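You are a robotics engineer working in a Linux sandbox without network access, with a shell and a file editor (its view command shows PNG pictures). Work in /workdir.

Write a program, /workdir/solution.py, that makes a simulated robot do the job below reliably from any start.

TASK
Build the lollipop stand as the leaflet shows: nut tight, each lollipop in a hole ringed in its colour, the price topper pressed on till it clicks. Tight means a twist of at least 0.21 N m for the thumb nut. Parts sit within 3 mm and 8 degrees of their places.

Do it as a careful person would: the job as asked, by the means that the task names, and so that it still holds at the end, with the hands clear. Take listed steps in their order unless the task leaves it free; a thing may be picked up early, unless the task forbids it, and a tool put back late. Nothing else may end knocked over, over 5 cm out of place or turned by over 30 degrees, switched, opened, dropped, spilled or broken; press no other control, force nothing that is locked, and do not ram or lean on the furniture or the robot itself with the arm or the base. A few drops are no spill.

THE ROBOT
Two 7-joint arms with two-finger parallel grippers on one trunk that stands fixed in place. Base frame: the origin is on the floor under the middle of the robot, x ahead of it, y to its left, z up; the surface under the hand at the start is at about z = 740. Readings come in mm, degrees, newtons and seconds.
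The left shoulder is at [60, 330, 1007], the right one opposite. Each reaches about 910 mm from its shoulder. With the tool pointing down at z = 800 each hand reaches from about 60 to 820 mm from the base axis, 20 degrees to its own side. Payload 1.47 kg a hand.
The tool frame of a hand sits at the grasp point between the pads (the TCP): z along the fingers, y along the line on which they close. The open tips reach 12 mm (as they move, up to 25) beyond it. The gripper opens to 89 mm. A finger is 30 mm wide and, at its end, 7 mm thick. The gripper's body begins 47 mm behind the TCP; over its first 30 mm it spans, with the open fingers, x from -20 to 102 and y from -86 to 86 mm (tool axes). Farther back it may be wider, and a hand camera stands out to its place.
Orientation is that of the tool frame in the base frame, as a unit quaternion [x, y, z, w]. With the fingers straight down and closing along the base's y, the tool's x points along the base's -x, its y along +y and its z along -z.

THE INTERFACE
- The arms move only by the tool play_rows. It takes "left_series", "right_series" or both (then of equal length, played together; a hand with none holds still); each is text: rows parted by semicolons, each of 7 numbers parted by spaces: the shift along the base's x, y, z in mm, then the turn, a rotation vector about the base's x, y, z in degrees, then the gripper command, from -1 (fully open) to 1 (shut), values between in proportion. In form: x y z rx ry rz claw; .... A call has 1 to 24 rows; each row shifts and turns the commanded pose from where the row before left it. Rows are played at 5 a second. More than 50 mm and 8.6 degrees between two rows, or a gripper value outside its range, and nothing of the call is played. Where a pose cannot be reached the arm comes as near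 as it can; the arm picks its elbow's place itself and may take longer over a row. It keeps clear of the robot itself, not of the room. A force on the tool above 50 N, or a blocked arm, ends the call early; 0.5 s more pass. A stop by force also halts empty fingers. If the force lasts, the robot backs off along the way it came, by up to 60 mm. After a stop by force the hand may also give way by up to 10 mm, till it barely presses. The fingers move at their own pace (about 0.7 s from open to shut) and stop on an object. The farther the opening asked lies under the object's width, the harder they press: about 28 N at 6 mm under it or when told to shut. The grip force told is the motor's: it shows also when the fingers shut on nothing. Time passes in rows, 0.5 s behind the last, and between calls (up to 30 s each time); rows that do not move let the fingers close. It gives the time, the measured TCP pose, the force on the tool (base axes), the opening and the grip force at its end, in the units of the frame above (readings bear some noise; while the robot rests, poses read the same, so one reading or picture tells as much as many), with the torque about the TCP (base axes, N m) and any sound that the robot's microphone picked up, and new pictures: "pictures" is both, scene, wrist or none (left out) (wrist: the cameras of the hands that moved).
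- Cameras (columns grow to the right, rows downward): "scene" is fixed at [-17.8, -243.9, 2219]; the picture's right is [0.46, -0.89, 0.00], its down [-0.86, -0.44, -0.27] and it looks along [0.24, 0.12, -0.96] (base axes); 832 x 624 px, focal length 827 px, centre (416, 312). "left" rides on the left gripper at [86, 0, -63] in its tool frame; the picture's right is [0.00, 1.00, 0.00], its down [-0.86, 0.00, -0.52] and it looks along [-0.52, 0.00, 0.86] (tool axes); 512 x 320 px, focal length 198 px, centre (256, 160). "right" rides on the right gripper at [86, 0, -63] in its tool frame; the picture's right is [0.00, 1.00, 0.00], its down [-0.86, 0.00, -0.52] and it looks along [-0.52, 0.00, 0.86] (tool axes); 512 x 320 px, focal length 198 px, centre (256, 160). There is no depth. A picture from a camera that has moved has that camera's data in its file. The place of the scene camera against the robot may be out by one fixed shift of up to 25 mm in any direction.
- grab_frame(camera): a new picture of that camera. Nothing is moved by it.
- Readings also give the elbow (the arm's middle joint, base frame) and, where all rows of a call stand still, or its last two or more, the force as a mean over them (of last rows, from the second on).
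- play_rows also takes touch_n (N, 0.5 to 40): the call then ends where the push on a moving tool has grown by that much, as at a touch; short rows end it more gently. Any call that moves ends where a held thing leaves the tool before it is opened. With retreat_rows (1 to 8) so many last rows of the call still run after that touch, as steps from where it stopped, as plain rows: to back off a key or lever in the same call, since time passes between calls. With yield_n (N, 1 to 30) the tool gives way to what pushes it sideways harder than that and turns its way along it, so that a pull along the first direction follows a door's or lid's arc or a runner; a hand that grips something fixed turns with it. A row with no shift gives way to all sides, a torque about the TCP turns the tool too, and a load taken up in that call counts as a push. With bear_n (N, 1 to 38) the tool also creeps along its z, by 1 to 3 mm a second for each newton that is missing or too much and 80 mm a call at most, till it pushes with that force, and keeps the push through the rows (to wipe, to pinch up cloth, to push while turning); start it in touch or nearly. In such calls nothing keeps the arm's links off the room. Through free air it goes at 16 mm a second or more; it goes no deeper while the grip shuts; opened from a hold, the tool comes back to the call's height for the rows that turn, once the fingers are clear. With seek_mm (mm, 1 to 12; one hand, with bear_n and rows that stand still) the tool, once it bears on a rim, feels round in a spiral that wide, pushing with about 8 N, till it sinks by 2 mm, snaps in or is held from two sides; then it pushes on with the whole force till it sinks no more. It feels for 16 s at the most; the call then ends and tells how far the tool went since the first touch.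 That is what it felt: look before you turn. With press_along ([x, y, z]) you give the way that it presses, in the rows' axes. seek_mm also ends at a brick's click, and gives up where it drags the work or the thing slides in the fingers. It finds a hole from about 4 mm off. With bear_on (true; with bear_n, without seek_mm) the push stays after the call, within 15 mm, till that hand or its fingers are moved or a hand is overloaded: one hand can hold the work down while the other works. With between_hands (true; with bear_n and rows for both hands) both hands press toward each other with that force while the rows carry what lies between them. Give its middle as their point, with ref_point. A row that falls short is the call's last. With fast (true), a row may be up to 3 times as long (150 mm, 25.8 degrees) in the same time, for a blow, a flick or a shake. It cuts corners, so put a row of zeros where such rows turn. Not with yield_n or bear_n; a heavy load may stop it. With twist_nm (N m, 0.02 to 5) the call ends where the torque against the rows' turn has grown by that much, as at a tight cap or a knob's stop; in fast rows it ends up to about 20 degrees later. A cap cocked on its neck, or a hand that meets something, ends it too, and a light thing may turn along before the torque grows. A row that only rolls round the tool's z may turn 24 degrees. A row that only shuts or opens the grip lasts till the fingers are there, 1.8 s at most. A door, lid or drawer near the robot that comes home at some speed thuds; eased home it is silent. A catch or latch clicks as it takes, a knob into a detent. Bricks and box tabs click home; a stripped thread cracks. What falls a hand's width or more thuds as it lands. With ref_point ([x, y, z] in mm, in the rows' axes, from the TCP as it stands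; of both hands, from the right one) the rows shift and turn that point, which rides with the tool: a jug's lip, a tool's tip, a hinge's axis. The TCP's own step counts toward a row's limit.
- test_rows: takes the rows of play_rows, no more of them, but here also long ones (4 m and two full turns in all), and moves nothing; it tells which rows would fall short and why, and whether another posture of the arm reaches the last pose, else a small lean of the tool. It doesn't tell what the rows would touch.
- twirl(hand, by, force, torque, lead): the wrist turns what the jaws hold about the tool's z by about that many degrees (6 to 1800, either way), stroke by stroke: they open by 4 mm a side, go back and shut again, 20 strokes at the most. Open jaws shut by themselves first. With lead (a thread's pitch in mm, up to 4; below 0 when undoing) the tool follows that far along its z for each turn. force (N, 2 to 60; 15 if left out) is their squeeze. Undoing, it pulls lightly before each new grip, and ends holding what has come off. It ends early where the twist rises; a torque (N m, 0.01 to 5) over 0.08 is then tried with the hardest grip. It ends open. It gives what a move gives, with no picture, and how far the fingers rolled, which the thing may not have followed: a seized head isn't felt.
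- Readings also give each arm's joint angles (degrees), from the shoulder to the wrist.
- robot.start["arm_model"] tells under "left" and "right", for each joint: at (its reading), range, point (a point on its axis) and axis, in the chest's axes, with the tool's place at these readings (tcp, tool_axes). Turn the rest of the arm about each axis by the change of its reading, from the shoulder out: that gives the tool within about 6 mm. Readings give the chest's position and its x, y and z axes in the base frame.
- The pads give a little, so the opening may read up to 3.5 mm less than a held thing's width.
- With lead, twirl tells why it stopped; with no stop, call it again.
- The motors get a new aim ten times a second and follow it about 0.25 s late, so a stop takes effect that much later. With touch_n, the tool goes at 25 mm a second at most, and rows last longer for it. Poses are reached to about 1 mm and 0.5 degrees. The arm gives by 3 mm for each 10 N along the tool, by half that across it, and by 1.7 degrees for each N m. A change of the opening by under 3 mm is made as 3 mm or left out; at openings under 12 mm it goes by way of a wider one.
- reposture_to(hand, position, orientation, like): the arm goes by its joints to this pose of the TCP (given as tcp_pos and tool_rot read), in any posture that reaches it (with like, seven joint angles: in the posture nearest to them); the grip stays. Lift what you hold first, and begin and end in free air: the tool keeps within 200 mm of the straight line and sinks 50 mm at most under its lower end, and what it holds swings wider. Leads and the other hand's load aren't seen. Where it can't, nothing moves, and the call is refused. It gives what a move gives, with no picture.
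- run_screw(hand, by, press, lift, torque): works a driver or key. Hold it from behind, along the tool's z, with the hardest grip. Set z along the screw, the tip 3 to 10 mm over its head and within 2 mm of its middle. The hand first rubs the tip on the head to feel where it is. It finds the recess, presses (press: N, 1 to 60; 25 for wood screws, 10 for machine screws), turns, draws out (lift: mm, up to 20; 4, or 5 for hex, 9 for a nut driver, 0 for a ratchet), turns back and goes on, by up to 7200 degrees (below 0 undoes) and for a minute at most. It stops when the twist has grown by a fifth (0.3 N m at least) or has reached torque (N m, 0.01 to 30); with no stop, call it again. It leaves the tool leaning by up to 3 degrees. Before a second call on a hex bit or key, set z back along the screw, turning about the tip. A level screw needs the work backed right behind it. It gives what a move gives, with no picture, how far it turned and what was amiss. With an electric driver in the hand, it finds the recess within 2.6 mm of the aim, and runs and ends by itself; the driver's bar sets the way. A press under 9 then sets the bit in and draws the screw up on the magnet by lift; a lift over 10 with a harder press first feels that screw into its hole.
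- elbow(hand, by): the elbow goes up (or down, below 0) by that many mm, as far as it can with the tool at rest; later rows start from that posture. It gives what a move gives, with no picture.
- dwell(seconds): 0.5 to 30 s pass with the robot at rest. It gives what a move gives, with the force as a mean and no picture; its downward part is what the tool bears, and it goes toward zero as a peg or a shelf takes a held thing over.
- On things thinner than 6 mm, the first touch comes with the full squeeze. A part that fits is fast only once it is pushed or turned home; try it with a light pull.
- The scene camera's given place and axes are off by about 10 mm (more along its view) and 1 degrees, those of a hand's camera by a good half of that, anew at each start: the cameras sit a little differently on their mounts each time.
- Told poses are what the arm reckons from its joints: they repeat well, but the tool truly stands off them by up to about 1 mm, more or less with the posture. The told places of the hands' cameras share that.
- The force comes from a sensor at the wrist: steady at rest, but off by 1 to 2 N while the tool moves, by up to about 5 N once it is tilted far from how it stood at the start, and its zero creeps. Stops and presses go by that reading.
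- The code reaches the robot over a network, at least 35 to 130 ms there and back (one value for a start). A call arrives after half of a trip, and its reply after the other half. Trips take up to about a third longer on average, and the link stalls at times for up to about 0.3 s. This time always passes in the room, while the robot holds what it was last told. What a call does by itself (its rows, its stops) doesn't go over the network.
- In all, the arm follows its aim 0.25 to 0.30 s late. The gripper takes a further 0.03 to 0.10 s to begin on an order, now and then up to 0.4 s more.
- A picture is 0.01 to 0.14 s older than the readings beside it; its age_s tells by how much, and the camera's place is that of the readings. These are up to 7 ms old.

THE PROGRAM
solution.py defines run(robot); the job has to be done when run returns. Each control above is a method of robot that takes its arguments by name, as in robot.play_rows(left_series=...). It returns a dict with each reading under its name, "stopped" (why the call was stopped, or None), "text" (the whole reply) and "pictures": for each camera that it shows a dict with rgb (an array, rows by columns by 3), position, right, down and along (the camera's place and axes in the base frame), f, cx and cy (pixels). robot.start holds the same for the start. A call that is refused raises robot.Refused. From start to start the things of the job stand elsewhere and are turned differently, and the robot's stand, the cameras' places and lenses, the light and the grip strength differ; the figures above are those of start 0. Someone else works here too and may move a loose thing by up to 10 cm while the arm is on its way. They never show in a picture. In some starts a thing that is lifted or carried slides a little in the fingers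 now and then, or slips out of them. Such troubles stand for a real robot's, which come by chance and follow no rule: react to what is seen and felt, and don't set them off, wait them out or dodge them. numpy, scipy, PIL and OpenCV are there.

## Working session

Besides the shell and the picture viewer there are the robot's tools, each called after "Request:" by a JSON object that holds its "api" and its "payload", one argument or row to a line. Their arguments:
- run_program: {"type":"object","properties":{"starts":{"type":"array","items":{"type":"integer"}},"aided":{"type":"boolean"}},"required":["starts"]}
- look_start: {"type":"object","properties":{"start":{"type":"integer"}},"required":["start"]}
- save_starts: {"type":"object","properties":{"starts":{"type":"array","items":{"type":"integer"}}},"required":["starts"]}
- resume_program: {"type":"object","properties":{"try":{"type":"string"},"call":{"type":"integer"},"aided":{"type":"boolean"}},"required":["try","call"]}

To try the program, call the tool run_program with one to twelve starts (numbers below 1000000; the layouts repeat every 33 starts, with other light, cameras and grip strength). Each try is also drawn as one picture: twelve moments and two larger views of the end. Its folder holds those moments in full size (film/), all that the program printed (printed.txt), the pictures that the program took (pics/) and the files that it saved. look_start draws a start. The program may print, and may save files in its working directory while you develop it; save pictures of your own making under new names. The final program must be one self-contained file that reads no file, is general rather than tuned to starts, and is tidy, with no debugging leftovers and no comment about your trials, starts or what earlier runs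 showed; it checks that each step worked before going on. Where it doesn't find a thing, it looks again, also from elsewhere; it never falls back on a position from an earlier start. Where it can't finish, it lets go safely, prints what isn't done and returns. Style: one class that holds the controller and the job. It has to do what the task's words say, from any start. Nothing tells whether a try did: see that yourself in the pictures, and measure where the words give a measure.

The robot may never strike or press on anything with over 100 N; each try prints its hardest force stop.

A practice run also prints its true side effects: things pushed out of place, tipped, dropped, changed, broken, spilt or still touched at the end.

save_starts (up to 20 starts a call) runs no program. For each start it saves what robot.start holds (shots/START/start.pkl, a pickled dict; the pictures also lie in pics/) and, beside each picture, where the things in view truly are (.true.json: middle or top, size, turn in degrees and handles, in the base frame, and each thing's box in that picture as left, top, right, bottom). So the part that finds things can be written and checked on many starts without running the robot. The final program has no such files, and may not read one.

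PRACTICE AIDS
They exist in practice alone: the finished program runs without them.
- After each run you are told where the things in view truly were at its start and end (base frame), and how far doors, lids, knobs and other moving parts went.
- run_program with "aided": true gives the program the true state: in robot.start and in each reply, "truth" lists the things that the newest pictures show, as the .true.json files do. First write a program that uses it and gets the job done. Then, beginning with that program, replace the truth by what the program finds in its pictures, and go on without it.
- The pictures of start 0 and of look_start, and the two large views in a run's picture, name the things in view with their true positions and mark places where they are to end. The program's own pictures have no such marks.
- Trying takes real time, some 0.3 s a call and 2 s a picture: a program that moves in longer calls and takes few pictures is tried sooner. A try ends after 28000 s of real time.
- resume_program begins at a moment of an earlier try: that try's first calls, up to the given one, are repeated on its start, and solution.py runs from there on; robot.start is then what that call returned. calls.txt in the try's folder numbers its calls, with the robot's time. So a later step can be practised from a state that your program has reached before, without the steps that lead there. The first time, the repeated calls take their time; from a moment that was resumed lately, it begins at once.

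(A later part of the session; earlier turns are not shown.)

```bash
cd /workdir && wc -l src/*.py && cat src/p_job.py
```

```text
   161 src/a_geometry.py
   199 src/b_models.py
   208 src/c_vision.py
   272 src/d_detect.py
   385 src/e_planning.py
   250 src/m_motion.py
   178 src/n_seeing.py
   163 src/o_handling.py
   459 src/p_job.py
  2275 total

    # ------------------------------------------------------------ the column

    def lying(self, kind):
        things = [t for t in self.loose if t.kind == kind]
        if not things:
            raise Setback(f"no {kind} is to be seen")
        return things

    def holes(self, colour):
        """The free holes ringed in a colour: each as its tier's place in the stack and its ring's number."""
        return [(k, n) for k, part in enumerate(self.stack) for n, ring in enumerate(RINGS.get(part.kind, ()))
                if ring[0] == colour and (k, n) not in self.planted]

    def standing(self, hole):
        """A lollipop as it stands in a hole."""
        colour = RINGS[self.stack[hole[0]].kind][hole[1]][0]
        return make_thing(colour, self.hole_place(hole) + (STICK - HOLE_DEPTH) * UP, DOWN)

    def hole_place(self, hole):
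        part = self.stack[hole[0]]
        return part.place + part.rot @ RINGS[part.kind][hole[1]][1]

    def finished_solid(self):
        """The stand as it will be."""
        foot = self.stack[0]
        parts = [make_thing(kind, foot.place + seat * UP, foot.rot) for kind, seat, _ in COLUMN]
        return solid_of([foot, *parts, *(make_thing(colour, p.place + p.rot @ at + (STICK - HOLE_DEPTH) * UP, DOWN)
                                         for p in parts for colour, at in RINGS.get(p.kind, ()))])

    def crowding(self):
        """The loose parts that the finished stand would cover or keep the hands from."""
        axis, stand = self.stack[0].place, self.finished_solid()
        fixed = solid_of([t for t in self.loose if t.kind in FIXTURES])
        for thing in self.loose:
            near = norm(solid_of([thing])[:, :2] - axis[:2]).min()
            if thing.kind not in (*FIXTURES, "large tier") and near < 190:
                if near < 104 or best_grasp(self.arms, all_grasps(thing), np.r_[stand, fixed], limit=4) is None:
                    yield thing

    def make_room(self):
        """Moves aside what lies too near the foot, while the hands can still get at it."""
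        for _ in range(8):
            thing = next((t for t in self.crowding() if best_grasp(self.arms, all_grasps(t), self.solid(t))), None)
            if thing is None:
                return
            self.relocate(thing, HANDS if thing.kind in LYING else ["left"])

    def plan_threading(self, kind, seat, leans):
        """The best part of a kind, with a grasp that brings it onto the post; and the hands that reach the post."""
        foot, yaws = self.stack[0], np.arange(0, 360, 10)
        solid = solid_of(self.loose + self.stack[1:]) if leans[0] else self.solid()
        costs = {(h, lean): delivery_costs(self.arms[h], [upright_grip(kind, foot.place + seat * UP, yaw, lean) for yaw in yaws],
                                           50, solid, POST_TOP + 15 - seat) + 0.5 * (h not in self.sighted)
                 for h in HANDS for lean in leans}

        def sequel_for(thing):
            def sequel(hand, grasp):
                spins = yaws - grasp.yaw
                if kind in RINGS:
                    spins = azimuth(foot.rot[:, 0]) - azimuth(thing.rot[:, 0]) + np.arange(0, 360, 90)
                dear = costs[hand, grasp.lean][np.round((grasp.yaw + spins) / 10).astype(int) % len(yaws)]
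                dear = dear + np.abs(wrap(spins)) / 300
                return dear.min(), spins[dear.argmin()]
            return sequel
        plans = [(best_grasp(self.arms, upright_grasps(t, leans), self.solid(t), sequel_for(t)), t) for t in self.lying(kind)]
        able = [h for h in HANDS if any(np.isfinite(costs[h, lean]).any() for lean in leans)]
        return *min(plans, key=lambda plan: plan[0].cost if plan[0] else np.inf), able

    def thread(self, kind, seat, leans):
        """Brings a part down the post onto its seat."""
        self.sight_stand("left")
        if kind == "large tier":
            self.make_room()
        for _ in range(7):
            grasp, thing, able = self.plan_threading(kind, seat, leans)
            if not able:
                raise Setback("no hand reaches the post")
            if grasp is None:
                self.relocate(thing, able[:1])
            elif grasp.hand not in self.sighted:
                self.sight_stand(grasp.hand)
            elif self.pick(thing, grasp):
                break
        else:
            raise Setback(f"no hand can bring the {kind} to the post")
        hand = grasp.hand
        yaw = azimuth(self.carried(hand).rot[:, 0]) + grasp.plan
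        if kind in RINGS:
            yaw += wrap(azimuth(self.stack[0].rot[:, 0]) - yaw, 90)
        self.travel(hand, self.on_post(hand, POST_TOP + 15, yaw), look=True)
        self.check_stand(hand)
        self.lower(hand, seat, yaw)
        self.stack.append(make_thing(kind, self.stack[0].place + seat * UP, turn(azimuth(self.carried(hand).rot[:, 0]) * UP)))
        if kind == "nut" and self.holding(hand):
            self.screw(hand)
        else:
            self.release(hand, 50)
        self.leave_post(hand)

    def leave_post(self, hand):
        self.shift(hand, (TABLE + POST_TOP + 45 - self.aim[hand][0][2]) * UP, step=25, look=True)
        self.check_stand(hand)

    def on_post(self, hand, height, yaw):
        """The tool's pose that holds its part upright on the post's axis."""
        return compose((self.stack[0].place + height * UP, turn(yaw * UP)), inverse(pose_of(self.held[hand])))

    def check_stand(self, hand):
        """Checks the stand's place by a hand's newest picture, as far as its load leaves the stand in sight."""
        gauge = self.gauges()[-1]
        seen = fit([altered(gauge, views=[self.view_past_load(hand)])], (8, 4, 2, 1.5))
        if seen.sighted >= 40 and (seen.support < 0.3 or norm(seen.place - gauge.place) > 5):
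            raise Setback("the stand is not where it was")

    def lower(self, hand, seat, yaw):
        """Lowers a held part over the stud and along the post till it bears on its seat, or slips down to it."""
        held, twists, stalls = self.held[hand], [7, -7, 14, -14, 22, -22, 30, -30, 38, -38, 45], 0
        end = seat + 7 * (held.kind == "nut")
        self.settle(hand, self.on_post(hand, POST_TOP + 3, yaw), held.place)
        self.check_load(hand)
        while self.holding(hand):
            height = self.height(hand)
            if height < end - 9:
                raise Setback(f"the {held.kind} met no seat")
            if stalls == 3 or norm((self.carried(hand).place - self.stack[0].place)[:2]) > 11:
                raise Setback(f"the {held.kind} does not go down the post")
            goal, step = next((goal, step) for goal, step in ((POST_TOP - 8, 2), (max(TAPER[1], end + 6), 5),
                                                              (max(TAPER[0], end + 6), 3), (end + 6, 5), (end - 12, 2))
                              if goal < height - 2)
            if not self.shift(hand, (goal - height) * UP, step=step, touch_n=4) or not self.holding(hand):
                continue
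            height = self.height(hand)
            if height < end + 2.5:
                return
            self.move(hand, rest=3, bear_n=5, seek_mm=4 + 2 * stalls if height > POST_TOP - 6 else 2, press_along=[0, 0, -1])
            if self.height(hand) < height - 2:
                stalls = 0
            elif height < min(end + 12, POST_TOP - 8):
                return
            elif held.kind in RINGS and TAPER[0] < height < TAPER[1] and twists:
                self.shift(hand, (TAPER[1] - height) * UP, step=5)
                self.settle(hand, self.on_post(hand, TAPER[1], yaw + twists.pop(0)), held.place)
            else:
                stalls += 1
                self.shift(hand, 4 * UP)
                self.settle(hand, self.on_post(hand, height + 4, yaw), held.place)

    def height(self, hand):
        """How high over the table a hand has its load."""
        return self.carried(hand).place[2] - TABLE

    def screw(self, hand):
        """Turns the nut between the fingers down the thread till it is tight."""
        self.held[hand] = None
        for _ in range(6):
            stopped = self.call("twirl", hand=hand, by=1080, force=20, torque=TIGHT, lead=PITCH)["stopped"]
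            self.aim[hand], self.gap[hand] = self.pose(hand), self.opening(hand)
            if stopped and "torque asked for" in stopped:
                self.tight = True
                return
        raise Setback("the nut does not come tight")

    def tighten(self):
        """Takes hold again of a nut that sits loose on the stud, and tightens it."""
        nut = altered(self.stack[-1], place=self.stack[-1].place + 5 * UP)
        grasp = best_grasp(self.arms, upright_grasps(nut, (0,)), solid_of(self.loose + self.stack[:-2]))
        if grasp is None:
            raise Setback("no hand reaches the nut")
        if grasp.hand not in self.sighted:
            return self.sight_stand(grasp.hand)
        self.park(OTHER[grasp.hand])
        self.gap[grasp.hand] = grasp.opening
        self.travel(grasp.hand, raised(grasp.pose, HOVER), look=True)
        self.check_stand(grasp.hand)
        self.settle(grasp.hand, raised(grasp.pose, 25))
        if self.shift(grasp.hand, -25 * UP, step=5, touch_n=4) or not self.pinch(grasp.hand, grasp.width):
            raise self.mishap(grasp.hand, grasp.pose, "the fingers did not close on the nut")
        self.screw(grasp.hand)
        self.leave_post(grasp.hand)

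    # --------------------------------------------------------- the lollipops

    def plan_passing(self, kind, targets):
        """The best thing of a kind, with a grasp from which it can be stood at one of the targets.

        The targets are places for the thing, by a key each. A thing that lies has to pass to the other hand."""
        solid, ends = self.solid(), {}
        yaws = np.arange(0, 360, 15) if kind in COLOURS else azimuth(self.stack[0].rot[:, 0]) + np.arange(0, 360, 90)
        for hand in HANDS:
            for lean in STANDING_LEANS:
                options = [(key, (place - rot @ axial_grip(kind, lean)[0], rot))
                           for key, place in targets.items() for rot in (tool_axes(yaw, lean) for yaw in yaws)]
                costs = delivery_costs(self.arms[hand], [pose for _, pose in options], 36, solid, 50)
                if kind in COLOURS:
                    mouths = np.array([self.hole_place(hole) for hole, _ in options])
                    costs += blindness([raised(pose, HOLE_DEPTH + 8) for _, pose in options], mouths, solid)
                ends[hand, lean] = costs.min() + abs(lean + 5) / 15 + 0.5 * (hand not in self.sighted), options[costs.argmin()]

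        def sequel_for(thing):
            def sequel(hand, grasp):
                if on_socket(thing):
                    cost, (key, pose) = ends[hand, grasp.lean]
                    return cost, (hand, grasp.lean, None, key, pose)
                giving, best = compose(inverse(pose_of(thing)), grasp.pose), (np.inf, None)
                for lean in STANDING_LEANS:
                    cost, (key, pose) = ends[OTHER[hand], lean]
                    for taking in taking_poses(kind, giving, lean) if cost < best[0] else ():
                        total = cost + tightness(passing_room(giving, grasp.width + 22, taking), 15, 5)
                        best = min(best, (total, (OTHER[hand], lean, taking, key, pose)), key=lambda entry: entry[0])
                return best
            return sequel
        best = None, self.lying(kind)[0]
        for thing in self.lying(kind):
            grasps = stick_grasps if kind in COLOURS else sign_grasps if on_socket(thing) else socket_grasps
            grasp = best_grasp(self.arms, grasps(thing), self.solid(thing), sequel_for(thing), best[0].cost if best[0] else np.inf)
            best = (grasp, thing) if grasp else best
        return best

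    def fetch(self, kind, targets):
        """Gets a lollipop or the topper into the hand that is to stand it. Gives the hand, the target's key and the pose."""
        for _ in range(8):
            grasp, thing = self.plan_passing(kind, targets())
            if grasp is None:
                self.relocate(thing, HANDS)
                continue
            hand, lean, taking, key, pose = grasp.plan
            if hand not in self.sighted:
                self.sight_stand(hand)
            elif self.pick(thing, grasp):
                if hand != grasp.hand:
                    self.hand_over(grasp.hand, lean, taking)
                return hand, key, pose
        raise Setback(f"no hand can bring the {kind} to the stand")

    def plant(self, colour):
        """Stands a lollipop in a free hole of its colour."""
        hand, hole, pose = self.fetch(colour, lambda: {hole: self.standing(hole).place for hole in self.holes(colour)})
        self.held[hand].slack = vec(1.2, 0.3, 3.5, 0.02, 0.02, 0.02)
        self.travel(hand, raised(pose, HOLE_DEPTH + 30), look=True)
        toward = unit(pose[1][:, 0] * vec(1, 1, 0))
        for offset in (0, 0, 2, -2, 3.5, -3.5):
            views = [self.view_past_load(hand)]
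            self.aim_stick(hand, self.find_ring(hole, views), pose[1])
            if self.insert(hand, self.find_ring(hole, views + [self.view_past_load(hand)]) + offset * toward, pose[1]):
                break
        else:
            raise self.mishap(hand, pose, f"the {colour} lollipop does not go into its hole")
        self.release(hand, 38)
        self.shift(hand, 45 * UP, step=15, look=True)
        self.planted.add(hole)
        if shows(self.standing(hole), [self.view(hand)]) is False:
            raise Setback(f"the {colour} lollipop does not stand in its hole")

    def find_ring(self, hole, views):
        """The place of a hole, by its ring in some views."""
        lollipop = self.standing(hole)
        ring = fit([altered(lollipop, place=self.hole_place(hole), rot=np.eye(3), parts=[spot(lollipop.kind, 9.25, 0)],
                            solid=beads(0 * UP), slack=ROUND, views=views)], (7, 4, 2, 1.5))
        if ring.support < 0.4:
            raise Setback(f"the {lollipop.kind} ring is not where it was")
        return ring.place

    def insert(self, hand, mouth, rot):
        """Lowers the held stick into a hole, and tells whether it bears on the bottom.

        If it meets the tier's top instead, that tells just how far it stands out from the hand, and it is lifted again."""
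        tip, pose = self.stick_pose(hand, mouth, rot)
        self.move(hand, raised(pose, 13), step=12)
        self.settle(hand, raised(pose, 7), tip)
        touched = self.shift(hand, -(HOLE_DEPTH + 14) * UP, step=2.5, touch_n=3)
        self.check_load(hand)
        depth, held = pose[0][2] - self.pose(hand)[0][2], self.held[hand]
        if touched and depth > 7:
            return True
        if touched:
            self.held[hand] = altered(held, place=held.place - (depth + 1) * held.rot[:, 2], slack=vec(2, 0.3, 0.3, 0.02, 0.02, 0.02))
        self.shift(hand, (max(depth, 0) + 26) * UP, step=10, look=True)
        return False

    def aim_stick(self, hand, mouth, rot):
        """Holds a lollipop's tip before plain wood beside a hole, where it shows best, and measures how it points."""
        view, held, solid = self.view(hand), self.held[hand], self.solid()
        tip, (_, upright) = self.stick_pose(hand, mouth, rot)
        sight = unit(upright @ (CAMERA - tip))
        spots = mouth + np.concatenate([away * heading(np.arange(0, 360, 20.0)) for away in (18, 24)])
        patch = slab(14, 8, 0, 3)[:, :3] @ turn(azimuth(sight) * UP).T - 3 * unit(sight * vec(1, 1, 0))
        tips = spots + 18 / sight[2] * sight
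        poses = [(place - upright @ tip, upright) for place in tips]
        axis = self.stack[0].place[:2]
        overhang = norm((spots[:, None] + patch)[..., :2] - axis).max(1) - norm(mouth[:2] - axis) - 9
        costs = 30 * (1 - shown([view], "wood", spots[:, None] + patch).mean(1)) + np.maximum(overhang, 0) / 2
        costs += norm(tips - mouth) / 15 + blindness(poses, tips, solid)
        costs += tightness(self.room_at(hand, poses, solid, cKDTree(solid[:, :3])), 10, 4)
        if np.isfinite(costs.min()):
            self.move(hand, poses[costs.argmin()], step=15, look=True)
        view = self.view(hand)
        view = in_frame(view, *view.tool)
        head = fit([altered(held, views=[view])], (6, 3, 2, 1.5)).place
        way, clarity = held_stick(view, head, held.rot[:, 2])
        self.held[hand] = put(held, (head, frame(way, EX) if clarity > 0.2 else held.rot))
        if norm(rot @ self.held[hand].rot[:, 2] + UP) > 0.25:
            raise Setback(f"the {held.kind} lollipop sits askew in the fingers")

    def stick_pose(self, hand, target, rot):
        """A held stick's tip in the tool frame, and the tool's pose, near some axes, that stands it upright at a target."""
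        held = self.held[hand]
        tip, rot = held.place + STICK * held.rot[:, 2], swing(rot @ held.rot[:, 2], -UP) @ rot
        return tip, (target - rot @ tip, rot)

    # ------------------------------------------------------------ the topper

    def crown(self):
        """Presses the price topper onto the stud till it clicks.

        It first sets the socket's rim on the stud, to feel how far the socket stands out from the hand."""
        hand, _, (place, rot) = self.fetch("topper", lambda: {"stud": self.stack[0].place + STUD * UP})
        self.travel(hand, raised((place, rot), 45), look=True)
        self.check_stand(hand)
        view = self.view(hand)
        self.find_socket(hand, view)
        self.touch_stud(hand, rot, 8 * rot[:, 1], 10)
        self.held[hand].place = self.held[hand].place + (POST_TOP - self.height(hand)) * UP @ rot
        self.find_socket(hand, view)
        self.sounds = ""
        for reach in (4, 7, 10):
            self.shift(hand, (POST_TOP + 4 - self.height(hand)) * UP, step=5)
            self.touch_stud(hand, rot, 0 * UP, 4)
            self.move(hand, rest=8, bear_n=8, press_along=[0, 0, -1])
            if self.height(hand) > POST_TOP - 4:
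                self.move(hand, rest=3, bear_n=8, seek_mm=reach, press_along=[0, 0, -1])
            if self.height(hand) < POST_TOP - 4:
                break
        else:
            raise Setback("the topper does not go onto the stud")
        self.press_home(hand)
        self.stack.append(put(self.held[hand], (self.stack[0].place + STUD * UP, self.carried(hand).rot)))
        self.release(hand, 30)
        self.shift(hand, 60 * UP, step=15)

    def find_socket(self, hand, view):
        """Measures in a view how far the held topper's socket lies off the tool's axis."""
        held = self.held[hand]
        socket = fit([altered(held, parts=held.parts[:1], views=[in_frame(view, *view.tool)],
                              slack=vec(4, 0.5, 0.02, 0.02, 0.02, 0.02))], (6, 4, 2, 1.5))
        if socket.support < 0.3:
            raise Setback("the topper sits askew in the fingers")
        self.held[hand] = put(held, pose_of(socket))

    def touch_stud(self, hand, rot, aside, height):
        """Lowers the topper, from a height over the stud and so far aside of it, till it touches."""
        socket = self.held[hand].place
        self.settle(hand, (self.stack[0].place + (POST_TOP + height) * UP + aside - rot @ socket, rot), socket)
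        touched = self.shift(hand, -(height + 12) * UP, step=2, touch_n=3)
        self.check_load(hand)
        if not touched:
            raise Setback("the topper does not meet the stud")

    def press_home(self, hand):
        """Presses ever harder on the topper till it snaps; failing that, tries with a light pull whether it is fast."""
        for force in (16, 24, 32, 38, 38):
            if "snap" in self.sounds:
                break
            self.move(hand, rest=10, bear_n=force, press_along=[0, 0, -1])
        height = self.height(hand)
        self.move(hand, rest=6, bear_n=1, press_along=[0, 0, -1])
        if "snap" not in self.sounds:
            self.shift(hand, 8 * UP, step=1, touch_n=3)
            if self.height(hand) > height + 2:
                raise Setback("the topper does not click")

    # --------------------------------------------------------------- the job

    def back_off(self, hand):
        """Takes a hand straight up from whatever it was at."""
        if self.held[hand] is None:
            self.grip(hand, max(self.gap[hand], min(self.opening(hand) + 15, 50)))
        place = self.aim[hand][0]
        near = self.stack and norm(place[:2] - self.stack[0].place[:2]) < 130
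        clear = TABLE + (POST_TOP + (105 if self.held[hand] is not None else 70) if near else 110)
        if place[2] < clear:
            self.shift(hand, (clear - place[2]) * UP, step=20)

    def free_hands(self):
        """Lays down what the hands hold, and parks them."""
        for hand in HANDS:
            self.back_off(hand)
        for hand in sorted(HANDS, key=lambda h: self.held[h] is not None):
            if self.held[hand] is not None:
                self.lay_down(hand)
            self.park(hand)

    def persist(self, done, step, *arguments):
        """Works at a step till it is done; after a setback it frees the hands and takes a fresh look at everything."""
        setbacks, troubled = 0, False
        while troubled or not done():
            try:
                if troubled:
                    self.free_hands()
                    self.survey()
                    troubled = False
                else:
                    step(*arguments)
                    setbacks, self.vacated = 0, []
            except TROUBLES as trouble:
                print(f"Setback: {trouble}.")
                setbacks, troubled = setbacks + 1, True
                if setbacks > PATIENCE:
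                    raise

    def undone(self):
        """What is still to do."""
        tasks = [f"put the {kind} on the post" for kind, _, _ in COLUMN[max(len(self.stack) - 1, 0):]]
        tasks += ["tighten the nut"] * (not self.tight)
        for colour in COLOURS:
            count = COUNTS[colour] - sum(t.kind == colour for t in self.built())
            tasks += [f"stand {count} {colour} lollipop(s)"] * (count > 0)
        return tasks + ["press the topper on"] * (len(self.stack) < len(COLUMN) + 2)

    def work(self):
        """Does the leaflet's steps in their order, looks the stand over, and makes good what is missing."""
        self.persist(lambda: self.stack, self.find_foot)
        for count, part in enumerate(COLUMN, 2):
            self.persist(lambda: len(self.stack) >= count, self.thread, *part)
        self.persist(lambda: self.tight, self.tighten)
        for _ in range(3):
            for colour in COLOURS:
                self.persist(lambda: not self.holes(colour), self.plant, colour)
            self.persist(lambda: len(self.stack) > len(COLUMN) + 1, self.crown)
            self.free_hands()
            self.survey()
            if not any(self.holes(colour) for colour in COLOURS):
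                return

    def find_foot(self):
        self.survey()
        if not self.stack:
            raise Setback("the stand's foot is not to be seen")

    def let_go(self):
        """Sets a load that found no better place down gently, right below its hand."""
        for hand in HANDS:
            if self.held[hand] is not None:
                self.shift(hand, (TABLE - self.aim[hand][0][2]) * UP, step=5, touch_n=2.5)
                self.release(hand, 50)
                self.back_off(hand)

    def build(self):
        """Does the job, leaves the hands empty and clear, and tells what is not done."""
        for stage in (self.work, self.free_hands, self.let_go):
            try:
                stage()
            except TROUBLES as trouble:
                print(f"Stopping: {trouble}.")
        print("Not done: " + "; ".join(self.undone()) + "." if self.undone() else "The stand is built.")


def run(robot):
    StandBuilder(robot).build()
```

```bash
cd /workdir && ./lg 050_start139 270 312; ls runs/050_start139/pics | tr '\n' ' ' | grep -o '\b\(2[6-9][0-9]\|3[01][0-9]\)_[a-z]*.png' | tr '\n' ' '; cat tmp/t18.py; cat tmp/t1.py
```

```text
 272 618.2 r21 [pic] l [555.6,-37.7,921.1] g24.8 F[-0.4,0.3,-0.2] 
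## aim_stick left [560.2 -44.7 794. ] [[ 0.9 -0.5 0. ]
 [-0.5 -0.9 0. ]
 [ 0. 0. -1. ]] @272
 273 619.5 r3 [pic] l [547.6,-44.0,908.8] g24.8 F[-0.3,0.2,0.1] 
 => aim_stick hole [560.2 -44.7 794. ] tip [-0.2 0.1 98.3] head [ 0.1 0.1 15.8] cpu0.1
 274 620.3 r1 l [555.8,-45.4,905.2] g24.8 F[-0.4,0.2,0.1] 
 275 621.3 r2 l [555.5,-45.4,899.0] g24.8 F[-0.4,0.4,0.0] 
 276 622.4 r2 l [558.9,-44.7,899.0] g24.8 F[-0.2,0.6,0.0] 
 277 623.4 r2 l [559.7,-45.5,898.6] g24.8 F[-0.3,0.0,-0.3] 
 278 626.1 r11 touch_n=3 l [560.4,-45.4,879.5] g24.8 F[0.8,-0.1,-0.4] T
 279 627.1 r1 l [560.4,-45.4,879.6] g38.0 F[0.0,0.5,-0.1] 
 280 628.5 r4 [pic] l [560.0,-45.3,924.7] g38.0 F[-0.6,0.7,-0.7] 
# plant red @280
## pick red[ 554.4 -246.2 752.5] az-124 el-7 s0.58 grasp(right [ 530.8 -281.7 766.5] lean[0. 0. 0.] yaw56 o26 w4.0 c7.1) @280
 283 634.1 r16 l [306.0,558.6,1040.0] g38.0 F[-0.8,0.2,0.2] 
 285 638.2 r13 [pic] r [531.5,-282.6,843.6] g44.0 F[0.5,-0.2,-0.7] 
 286 639.3 r1 r [531.5,-282.7,843.4] g26.0 F[0.6,-0.3,-0.7] 
 287 640.3 r1 r [530.8,-282.7,800.4] g26.0 F[0.6,-0.2,-0.8] 
 288 642.3 r7 touch_n=5 r [530.3,-282.2,768.0] g26.0 F[0.6,0.0,-0.8] 
 289 643.1 r1 touch_n=5 r [530.1,-282.1,767.1] g26.0 F[0.6,-0.2,-0.8] 
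 290 644.3 r1 r [530.0,-282.1,767.2] g4.0 F[0.5,-0.2,-0.8] 
 291 645.3 r2 r [530.4,-281.7,778.9] g4.0 F[0.6,-0.3,-1.1] 
 292 646.7 r3 r [529.7,-281.5,841.8] g4.0 F[0.6,-0.1,-1.1] 
 => pick ['red[-43.5 0. 14.3] az0 el8 s0.72'] cpu0.4
## hand_over right -20 pose([ 5.1 0. -14.1] lean[ 0. 160. 0.] yaw-180) @292
 293 648.0 elbow r0 by=300 r [529.6,-281.6,841.6] g4.0 F[0.6,-0.2,-1.0] right hand out of reach, approached as far as the arm can: row 1
 295 652.2 r15 r [554.0,208.3,851.1] g4.0 F[1.0,-0.3,-1.2] 
 297 656.0 r11 l [516.5,275.7,912.2] g44.8 F[-0.1,0.2,-0.2] 
 298 657.0 r2 [pic] l [516.6,275.6,912.2] g44.8 F[0.0,0.3,-0.4] r [554.7,207.7,851.5] g4.0 F[1.1,-0.8,-1.5] 
 299 657.8 r1 l [518.5,273.9,905.8] g44.8 F[-0.7,0.2,0.0] 
 300 660.0 r8 touch_n=4 l [531.0,258.1,875.6] g44.8 F[-0.3,0.3,0.1] 
 301 661.0 r1 l [531.0,258.2,875.6] g24.8 F[-0.1,0.7,0.3] 
 302 662.2 r1 r [554.7,207.6,851.4] g26.0 F[1.0,-0.9,-1.5] 
 303 664.2 r3 r [567.8,179.5,901.8] g26.0 F[1.0,-0.7,-1.4] 
 304 665.5 elbow r0 by=300 r [565.9,181.8,902.4] g26.0 F[0.7,-0.5,-0.7] right hand out of reach, approached as far as the arm can: row 1
 306 671.2 r19 r [311.0,-560.6,1040.7] g26.0 F[0.6,0.0,-0.5] 
 => hand_over ['red[ 0. 0. 15.] az180 el70 s0.72'] cpu1.3
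 308 675.1 r16 [pic] l [418.7,53.4,921.1] g24.8 F[-0.4,0.3,-0.2] 
## aim_stick left [427.5 43.2 794. ] [[ 0.9 -0. 0.3]
 [-0. -1. -0. ]
 [ 0.3 0. -0.9]] @308
 309 677.1 r3 [pic] l [435.3,63.0,908.6] g24.8 F[-0.4,0.0,-0.4] 
 => aim_stick hole [427.5 43.2 794. ] tip [-29.2 0.8 93.2] head [ 0.2 0. 16.1] cpu0.1
!! SETBACK the red ring is not where it was
# free_hands @309
 310 679.0 r6 l [434.5,62.7,1020.9] g24.8 F[-0.3,0.2,-0.4] 
 311 680.8 r1 r [310.5,-561.3,1040.7] g40.8 F[0.5,-0.2,-0.9] 
## lay_down left @311
266_left.png 271_right.png 287_right.png 298_left.png 298_right.png 311_left.png 312_left.png 319_left.png exec(open('/workdir/tmp/t1.py').read())
run=sys.argv[1]; a,b=int(sys.argv[2]),int(sys.argv[3]); P=vec(*map(float,sys.argv[4:7])); B=builder(run,int(sys.argv[7]))
near=[t for t in B.loose if norm(t.place-P)<130]
for t in near: print(t.kind,t.place,'az %.0f el %.0f'%(azimuth(t.rot[:,2]),np.degrees(np.arcsin(t.rot[2,2]))))
ims=[]
for r in recs(run):
    if a<=r['n']<=b:
        v=rview(run,r['n'],r['hand'])
        if visible(v,P[None])[0] and norm(v.place-P)<420:
            im=crop(v,near,P,80,320); cv2.putText(im,'%d%s'%(r['n'],r['hand'][0]),(5,20),0,.6,(255,0,0),2); ims.append(im)
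print(len(ims)); sheet(ims[-12:],4)
exec(open('/workdir/dev/lab.py').read())
exec(''.join(open(f).read() for f in sorted(glob.glob('/workdir/src/[m-z]_*.py'))))
def builder(run,n):
    S=snap(run,n); B=StandBuilder.__new__(StandBuilder); st=S.raw['start']
    B.arms={h:arm_from_model(st['arm_model'][h],np.array(st['chest position']),np.array(st['chest axes'])) for h in HANDS}
    B.loose,B.stack,B.planted,B.sighted=S.loose,S.stack,set(S.planted),set(S.sighted); return B
def sviews(run,n):
    R=[r for r in recs(run) if n<r['n']<=n+6]; return [rview(run,r['n'],r['hand']) for r in R]
import json
def plain_view(f):
    p=json.load(open(f.replace('.png','.json'))); p['rgb']=cv2.imread(f)[...,::-1]; hand=f[:-4].split('_')[-1]
    C=np.array([p['right'],p['down'],p['along']]).T; L=np.array([[0,1,0],[-.857,0,-.515],[-.515,0,.857]]).T
    R=Rotation.from_matrix(C@L.T).as_matrix()
    return make_view(p,hand,(np.array(p['position'])-R@CAMERA,R),88.8,np.zeros(6))
def plain_builder(run):
    B=StandBuilder.__new__(StandBuilder); B.balance={}; B.mounts={h:np.zeros(6) for h in HANDS}
    V=[plain_view(f) for f in sorted(glob.glob(run_dir(run)+'/pics/0*_[lr]*.png'))[2:14]]; B.calibrate(V); return B
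def plain_views(B,run,ns):
    V=[plain_view(f) for n in ns for f in sorted(glob.glob(run_dir(run)+'/pics/%03d_[lr]*.png'%n))]
    for v in V: mount_view(v,B.mounts[v.hand]); find_tones(v,B.balance[v.hand])
    return V
```

```bash
cd /workdir && cat src/o_handling.py src/m_motion.py
```

```text
    # -------------------------------------------------------------- handling

    def holding(self, hand):
        return self.opening(hand) > self.held[hand].width - 3

    def check_load(self, hand):
        held = self.held[hand]
        if held is not None and not self.holding(hand):
            self.held[hand] = None
            raise Setback(f"the {held.kind} has slipped out of the {hand} hand")

    def pinch(self, hand, width, **options):
        """Closes the fingers, and tells whether they have something of this width between them."""
        self.grip(hand, width - 10, **options)
        return width - 2.5 < self.opening(hand) < width + 2.5

    def stirred(self, thing, view):
        """A lollipop close by a lying thing that a view shows to have rolled from its place, or None."""
        for other in self.loose if thing.kind in LYING else ():
            if other is not thing and other.kind in COLOURS and distance(other, thing) < 60:
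                before = [t for t in self.loose + self.built()
                          if t.kind not in FIXTURES and norm(t.place - view.place) < norm(other.place - view.place)]
                head = fit([altered(other, views=[behind(view, before)], slack=vec(30, 30, 1, 0.02, 0.02, 0.02))], (8, 4, 2))
                if head.sighted >= 16 and (head.support < 0.25 or norm(head.place - other.place) > 7):
                    return other
        return None

    def approach(self, thing, grasp):
        """Brings a hand over a thing for a last look, and gives the thing as it shows; None if it or a neighbour has moved."""
        hand, hover = grasp.hand, raised(grasp.pose, HOVER)
        self.park(OTHER[hand])
        self.gap[hand] = max(grasp.opening, 44 * (clearance(hover, 44, self.solid()) > 8))
        self.travel(hand, hover, grasp.pose, look=True)
        view = self.view(hand)
        seen = refit(thing, [view])
        doubted = thing if seen is None or norm(seen.place - thing.place) > 8 else self.stirred(thing, view)
        if doubted is not None:
            found = self.look_closer(hand, doubted)
            if found is None:
                raise self.mishap(hand, grasp.pose, f"the {doubted.kind} is not where it was")
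            if norm(found.place - doubted.place) > 4 or norm(found.rot[:, 2] - doubted.rot[:, 2]) > 0.1:
                return None
            self.loose = [doubted if t is found else t for t in self.loose]
            seen = found if doubted is thing else seen
            self.gap[hand] = grasp.opening
            self.travel(hand, hover, grasp.pose)
        if self.gap[hand] != grasp.opening:
            self.grip(hand, grasp.opening)
        return altered(seen, place=thing.place) if norm(seen.place - thing.place) < 2.5 else seen

    def pick(self, thing, grasp):
        """Takes a thing off the table, unless it turns out to lie otherwise. Tells whether it did."""
        hand, seen = grasp.hand, self.approach(thing, grasp)
        if seen is None:
            return False
        spin = turn(rotvec(seen.rot @ thing.rot.T) * UP) if thing.kind in LYING else np.eye(3)
        pose = (seen.place - thing.place) * vec(1, 1, 0) + thing.place + spin @ (grasp.pose[0] - thing.place), spin @ grasp.pose[1]
        if descent_room(pose, grasp.opening, grasp.width, self.solid(thing)) < 0.1:
            pose = grasp.pose
        if thing.kind in LYING and not on_socket(thing):
            pose = shying(pose, grasp, seen, [t for t in self.loose if t is not thing] + self.built())
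        if not self.descend(hand, pose):
            raise self.mishap(hand, pose, f"the fingers met something on their way to the {thing.kind}")
        if not self.pinch(hand, grasp.width):
            raise self.mishap(hand, pose, f"the fingers did not close on the {thing.kind}")
        self.loose = [t for t in self.loose if t is not thing]
        self.take(hand, seen, grasp.width)
        self.lift(hand)
        return True

    def descend(self, hand, pose):
        """Brings an open hand down to a grasp's pose, making up for how far it stands off its aim. Tells whether it got there."""
        self.move(hand, raised(pose, 32))
        drift = (pose[0] - self.pose(hand)[0]) * vec(0.7, 0.7, 0)
        touched = self.shift(hand, drift + (pose[0][2] - self.aim[hand][0][2]) * UP, step=5, touch_n=5)
        short = self.pose(hand)[0][2] - pose[0][2]
        if not touched and short > 1:
            self.shift(hand, -0.8 * min(short, 3) * UP, touch_n=5)
        return self.pose(hand)[0][2] < pose[0][2] + 3

    def take(self, hand, thing, width):
        """Notes how a thing sits between the fingers that have just closed on it, which centre it and line up its stem."""
        place, rot = compose(inverse(self.pose(hand)), pose_of(thing))
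        if abs(rot[1, 2]) < 0.65:
            place = place * vec(1, 0, 1)
            if thing.kind == "topper" or width < HEAD:
                rot = swing(rot[:, 2], unit(rot[:, 2] * vec(1, 0, 1))) @ rot
        self.held[hand] = altered(thing, place=place, rot=rot, width=width, views=[])

    def lift(self, hand):
        """Lifts what a hand has taken, drawing it out first if it lies under the stand's rim."""
        body, axis = solid_of([self.carried(hand)]), self.stack[0].place
        under = 98 - (norm(body[:, :2] - axis[:2]) - body[:, 3]).min()
        if len(self.stack) > 2 and under > 0 and body[:, 2].min() < TABLE + 30:
            self.shift(hand, 4 * UP)
            self.shift(hand, under * unit((self.aim[hand][0] - axis) * vec(1, 1, 0)), step=10)
        self.shift(hand, 12 * UP, step=6)
        self.shift(hand, (HOVER - 12) * UP, step=25)
        self.check_load(hand)

    def release(self, hand, gap):
        self.held[hand] = None
        self.grip(hand, gap)

    def lay_down(self, hand, users=()):
        """Lays what a hand holds on a free part of the table that the users' hands reach well."""
        held = self.held[hand]
        gap = min(held.width + 18, 50)
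        solid = np.r_[self.solid(), solid_of(self.vacated)]
        pose = free_spot(self.arms, hand, users or [hand], held, self.pose(hand), gap, solid, self.stack[0].place, self.edge)
        if pose is None:
            raise Setback(f"there is no room to lay the {held.kind} down")
        self.travel(hand, raised(pose, HOVER), pose)
        self.move(hand, raised(pose, 14), step=25)
        self.move(hand, raised(pose, -6), step=3, touch_n=2.5)
        self.check_load(hand)
        self.loose.append(at_rest(self.carried(hand)))
        self.release(hand, gap)
        self.shift(hand, HOVER * UP, step=25)

    def relocate(self, thing, users):
        """Moves a thing to where it is easier to take; if no hand gets at it, moves a neighbour that is in the way."""
        near = [t for t in self.loose if t.kind not in FIXTURES and distance(t, thing) < 50]
        for leeway, other in product((0, 1.2), sorted(near, key=lambda t: (t is not thing, distance(t, thing)))):
            grasp = best_grasp(self.arms, all_grasps(other), self.solid(other) - vec(0, 0, 0, leeway))
            if grasp is not None:
                if self.pick(other, grasp):
                    self.vacated.append(other)
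                    self.lay_down(grasp.hand, users)
                return
        raise Setback(f"no hand can take the {thing.kind}")

    def hand_over(self, giver, lean, taking):
        """Passes a lollipop or the topper to the other hand, which takes it by its upper end."""
        taker, held = OTHER[giver], self.held[giver]
        giving = meeting(self.arms, giver, held, taking, self.solid(), self.edge)
        if giving is None:
            raise Setback("the hands find no place to meet")
        self.travel(giver, giving)
        width, opening, standoff = (SIGN_WIDTH, 30, 60) if held.kind == "topper" else (2 * HEAD, 45, 45)
        self.gap[taker] = opening
        expected = pose_of(self.carried(giver))
        self.travel(taker, backed(compose(expected, taking), standoff), compose(expected, taking))
        self.play({h: [self.aim[h]] for h in HANDS}, look=True)
        self.check_load(giver)
        slack = vec(3, 3, 5, 3, 3, 5) if held.kind == "topper" else vec(3, 3, 5, 0.02, 0.02, 0.02)
        seen = fit([altered(held, place=0 * UP, rot=np.eye(3), slack=slack,
                            views=[in_frame(self.view(h), *expected) for h in HANDS])], (10, 6, 3, 2))
        if seen.support < 0.3:
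            raise Setback(f"the {held.kind} does not sit in the {giver} hand as it should")
        pose = compose(compose(expected, pose_of(seen)), taking)
        self.move(taker, backed(pose, standoff - 10))
        self.shift(taker, pose[0] - self.pose(taker)[0], step=5, touch_n=4)
        if norm(self.pose(taker)[0] - pose[0]) > 4 or not self.pinch(taker, width):
            self.grip(taker, opening)
            self.move(taker, backed(self.aim[taker], standoff))
            raise Setback(f"the {taker} hand did not get hold of the {held.kind}")
        self.held[taker] = altered(put(held, axial_grip(held.kind, lean)), width=width)
        self.release(giver, held.width + 22)
        self.move(giver, backed(self.aim[giver], 60), step=20)
        self.check_load(taker)
        self.park(giver)


# ------------------------------------------------------------- the builder

# The parts in the leaflet's order, each with its seat's height over the table and the tool's leans that clear the post.
COLUMN = (("spacer", 16, (35, 39)), ("large tier", 38, (30, 34)), ("spacer", 80, (27, 31)),
          ("small tier", 102, (0, -12, 12)), ("collar", 140, (0, -10, 10)), ("nut", 149, (0,)))
TAPER = (110, 137)
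PITCH, TIGHT = 1.25, 0.3
PATIENCE = 7
GAUGES = ("foot", "large tier", "small tier")
# Passes over the table: x, the cameras' yaw, and the left hand's y at each stop; the right hand keeps 600 from it.
SURVEYS = (((470, 235, (100, 290, 480)), (570, 120, (560, 370, 180))),
           ((340, 130, (520, 340, 160)), (450, 200, (60, 240, 420))),
           ((380, 180, (110, 330, 550)), (600, 170, (460, 290, 120))))


class Setback(Exception):
    """A step has failed in a way that a fresh look may mend."""


# Pictures that give a fit or a plan nothing to work with count as a setback too.
TROUBLES = (Setback, ValueError, IndexError, cv2.error)


class StandBuilder:
    """The controller of both arms, and the job."""

    def __init__(self, robot):
        self.robot = robot
        self.state = dict(robot.start)
        chest, chest_axes = np.array(self.state["chest position"]), np.array(self.state["chest axes"])
        self.arms = {h: arm_from_model(robot.start["arm_model"][h], chest, chest_axes) for h in HANDS}
        self.aim = {h: self.pose(h) for h in HANDS}
        self.gap = dict.fromkeys(HANDS, FULL_GAP)
        self.held = dict.fromkeys(HANDS)
        self.mounts = {h: np.zeros(6) for h in HANDS}
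        self.balance = {}
        self.references = []
        self.edge = None
        self.loose = []
        self.stack = []
        self.planted = set()
        self.vacated = []
        self.sighted = set()
        self.sounds = ""
        self.tight = False

    # ------------------------------------------------------------ controller

    def pose(self, hand):
        return np.array(self.state[f"{hand}_tcp_pos"]), Rotation.from_quat(self.state[f"{hand}_tool_rot"]).as_matrix()

    def opening(self, hand):
        return self.state[f"{hand}_finger_gap"]

    def joints(self, hand):
        return np.array(self.state[f"{hand}_joint angles"])

    def call(self, control, **options):
        try:
            reply = getattr(self.robot, control)(**options)
        except self.robot.Refused as refusal:
            raise Setback(f"{control} was refused ({refusal})") from refusal
        self.state.update(reply)
        self.sounds += "".join(line for line in reply["text"].split("\n") if line.startswith("heard"))
        return reply

    def steps(self, hand, path, step, sweep):
        """Cuts a path of poses into steps of at most step mm and sweep degrees; gives the pose after each."""
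        poses = [self.aim[hand]]
        for place, rot in path:
            start, start_rot = poses[-1]
            spin = rotvec(rot @ start_rot.T)
            count = max(1, int(np.ceil(max(norm(place - start) / step, norm(spin) / sweep))))
            poses += [(start + s * (place - start), turn(s * spin) @ start_rot) for s in np.arange(1, count + 1) / count]
        return poses[1:]

    def rows(self, hand, poses):
        claw = 1 - 2 * self.gap[hand] / FULL_GAP
        rows = [np.r_[b[0] - a[0], rotvec(b[1] @ a[1].T), claw] for a, b in zip([self.aim[hand], *poses], poses)]
        return "; ".join(" ".join(f"{value:.4f}" for value in row) for row in rows)

    def play(self, paths, step=48.0, sweep=8.4, rest=0, look=False, **options):
        """Plays a path of poses for each hand named. Gives why it was stopped, if it was."""
        series = {h: self.steps(h, path, step, sweep) for h, path in paths.items()}
        length = max(len(poses) for poses in series.values()) + max(rest, look)
        for first in range(0, length, 24):
            part = {h: (poses + poses[-1:] * length)[first:min(first + 24, length)] for h, poses in series.items()}
            texts = {f"{h}_series": self.rows(h, poses) for h, poses in part.items()}
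            pictures = "wrist" if look and first + 24 >= length else "none"
            stopped = self.call("play_rows", pictures=pictures, **texts, **options)["stopped"]
            for hand, poses in part.items():
                self.aim[hand] = self.commanded(hand, poses, stopped, options)
            if stopped or any(norm(self.aim[h][0] - poses[-1][0]) > 1 for h, poses in part.items()):
                break
        return stopped

    def commanded(self, hand, poses, stopped, options):
        """The pose that the next rows will start from."""
        place, rot = self.pose(hand)
        if "bear_n" in options or stopped and "on the row's line" not in stopped:
            return place, rot
        if stopped:
            start, way = self.aim[hand][0], unit(poses[-1][0] - self.aim[hand][0])
            return start + way * ((place - start) @ way), min(poses, key=lambda pose: norm(pose[0] - place))[1]
        return (place, rot) if "out of reach" in self.state["text"] or not self.stands_at(hand, poses[-1]) else poses[-1]

    def stands_at(self, hand, pose):
        place, rot = self.pose(hand)
        return norm(place - pose[0]) < 6 and norm(rotvec(rot @ pose[1].T)) < 4

    def move(self, hand, pose=None, **options):
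        """Moves a hand in a straight line."""
        return self.play({hand: [pose or self.aim[hand]]}, **options)

    def shift(self, hand, by, **options):
        return self.move(hand, (self.aim[hand][0] + by, self.aim[hand][1]), **options)

    def grip(self, hand, gap, **options):
        """Drives the fingers to an opening, and waits for them."""
        self.gap[hand] = float(np.clip(gap, 0, FULL_GAP))
        self.move(hand, **options)

    def settle(self, hand, pose, point=0 * UP):
        """Moves a hand to a pose, and corrects it till a point of the tool truly stands plumb with its place."""
        self.move(hand, pose, step=12, rest=1)
        for _ in range(2):
            error = (compose(pose, (point, np.eye(3)))[0] - compose(self.pose(hand), (point, np.eye(3)))[0]) * vec(1, 1, 0)
            if norm(error) < 0.7:
                break
            self.shift(hand, 0.65 * error, rest=1)

    def route(self, hand, pose, height=0.0, insets=(0, 0), bulge=0.0):
        """A path to a pose that turns the wrist the way round which its joints allow.

        It keeps to a height but for a share of its length at each end, and bulges toward the robot."""
        (start, start_rot), (place, rot) = self.aim[hand], pose
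        arm = self.arms[hand]
        between = forward(arm, np.radians(np.linspace(self.joints(hand), postures(arm, place, rot)[0][0], 12)))[1]
        yaws = np.unwrap([split_rotation(r)[1] for r in [start_rot, *between, rot]], period=360)
        first, last = np.r_[split_rotation(start_rot)[0], yaws[0]], np.r_[split_rotation(rot)[0], yaws[-1]]
        count = int(np.ceil(max((norm(place - start) + 2 * bulge) / 45, norm(last - first) / 8, 1 + 3 * any(insets))))
        path = []
        for s in np.linspace(0, 1, count + 1):
            point, angles = start + s * (place - start) - bulge * np.sin(np.pi * s) * EX, first + s * (last - first)
            point[2] += max(height - point[2], 0) * min([1] + [way / inset for way, inset in zip((s, 1 - s), insets) if inset])
            path.append((point, turn(angles[:3]) @ tool_axes(angles[3])))
        return path[int(path[0][0][2] < start[2] + 0.5):] + [pose] * int(path[-1][0][2] > place[2] + 0.5)

    def room_at(self, hand, poses, solid, tree):
        """The room that a hand and its load have at each of some poses."""
        gaps = {self.gap[hand], self.opening(hand)} if self.held[hand] is None else {self.opening(hand)}
        room = np.array([min(clearance(pose, gap, solid) for gap in gaps) for pose in poses])
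        if self.held[hand] is not None:
            load = solid_of([self.held[hand]])
            load = load[::len(load) // 150 + 1]
            for k, pose in enumerate(poses):
                body = placed(load, *pose)
                away, nearest = tree.query(body[:, :3])
                room[k] = min(room[k], (np.minimum(away - solid[nearest, 3], body[:, 2] - TABLE) - body[:, 3]).min())
        return room

    def in_reach(self, hand, path):
        """Asks the robot whether an arm can follow a path from where it stands."""
        poses = self.steps(hand, path, 48, 8.4)
        poses = [poses[k] for k in np.unique(np.linspace(0, len(poses) - 1, 24).round().astype(int))]
        return "fall short" not in self.call("test_rows", **{f"{hand}_series": self.rows(hand, poses)})["text"]

    def free_way(self, hand, pose, onward=()):
        """The lowest path to a pose that is free and in reach, or None. The arm must have room for onward poses too."""
        arm, now, other = self.arms[hand], self.joints(hand), OTHER[hand]
        solid = np.r_[self.solid(), gripper_solid(self.pose(other), self.opening(other)),
                      solid_of([self.carried(other)] if self.held[other] is not None else [])]
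        tree = cKDTree(solid[:, :3])
        wanted = min(19, *self.room_at(hand, [self.aim[hand], pose], solid, tree), *arm_clearance(arm, [now], solid)) - 1
        low = min(self.aim[hand][0][2], pose[0][2])
        ways = [()] + [(height, insets, bulge) for bulge in (0, 110) for height in range(880, 1200, 55) if height > low
                       for insets in ((0.3, 0.3), (0, 0), (0, 0.6), (0.6, 0))]
        best, limit = None, np.inf
        for rank, way in enumerate(ways):
            if 0.05 * rank >= limit:
                break
            path = self.route(hand, pose, *way)
            poses = self.steps(hand, path, 24, 9)
            joints = tracked(arm, now, self.steps(hand, [*path, *onward], 24, 9))
            room = min(*self.room_at(hand, poses, solid, tree), *arm_clearance(arm, joints, solid))
            beyond = np.isinf(postures(arm, *(np.array(part) for part in zip(*poses)))[1])
            cost = 0.05 * rank + 0.3 * beyond.sum() + max(wanted - room, 0) * 0.5
            if cost < limit and room > min(wanted, 3) and self.in_reach(hand, path):
                best, limit = path, cost
        return best

    def travel(self, hand, pose, *onward, **options):
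        """Takes a hand to a pose through free air; where its arm cannot get there from here, by way of its parking place."""
        for detour in (self.swivel(hand) > 90 and self.held[hand] is None, True):
            if detour:
                self.park(hand)
            self.raise_elbow(hand)
            path = self.free_way(hand, pose, onward)
            if path is not None:
                stopped = self.play({hand: path}, **options)
                for each in HANDS:
                    self.check_load(each)
                if stopped:
                    raise self.mishap(hand, pose, f"the {hand} hand met something on its way")
                if self.stands_at(hand, pose):
                    return
        raise self.mishap(hand, pose, f"the {hand} hand finds no way to where it is needed")

    def swivel(self, hand):
        return abs(self.joints(hand)[2])

    def raise_elbow(self, hand):
        """Brings up an elbow that has sunk to the side."""
        if 30 < self.swivel(hand) <= 90:
            self.call("elbow", hand=hand, by=300)

    def mishap(self, hand, pose, what):
        """A setback at a pose, which later plans are to shun."""
        self.arms[hand].mishaps.append(pose)
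        return Setback(what)

    def park(self, hand):
        """Takes a hand out of the other's way, and straightens its arm's posture."""
        pose = vec(310, 560 * SIDE[hand], 1040), tool_axes(180 + 35 * SIDE[hand])
        if norm(self.aim[hand][0] - pose[0]) > 10:
            self.raise_elbow(hand)
            path = self.free_way(hand, pose)
            if path is not None:
                self.play({hand: path})
            if not self.stands_at(hand, pose):
                inward = (self.arms[hand].points[0] - self.aim[hand][0]) * vec(1, 1, 0)
                self.shift(hand, max(1120 - self.aim[hand][0][2], 0) * UP + unit(inward) * max(norm(inward) - 480, 0))
        self.raise_elbow(hand)
        if self.swivel(hand) > 45 or not self.stands_at(hand, pose):
            self.repose(hand, pose)
        self.check_load(hand)

    def repose(self, hand, pose):
        """Takes an arm by its joints, from high in the air, to a pose with the elbow up."""
        if self.pose(hand)[0][2] < 1030:
            raise Setback(f"the {hand} hand is stuck low over the table")
        try:
            self.call("reposture_to", hand=hand, position=pose[0].tolist(), like=postures(self.arms[hand], *pose)[0][0].tolist(),
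                      orientation=Rotation.from_matrix(pose[1]).as_quat().tolist())
        except Setback:
            if not self.stands_at(hand, pose):
                raise
        self.aim[hand] = self.pose(hand)
```

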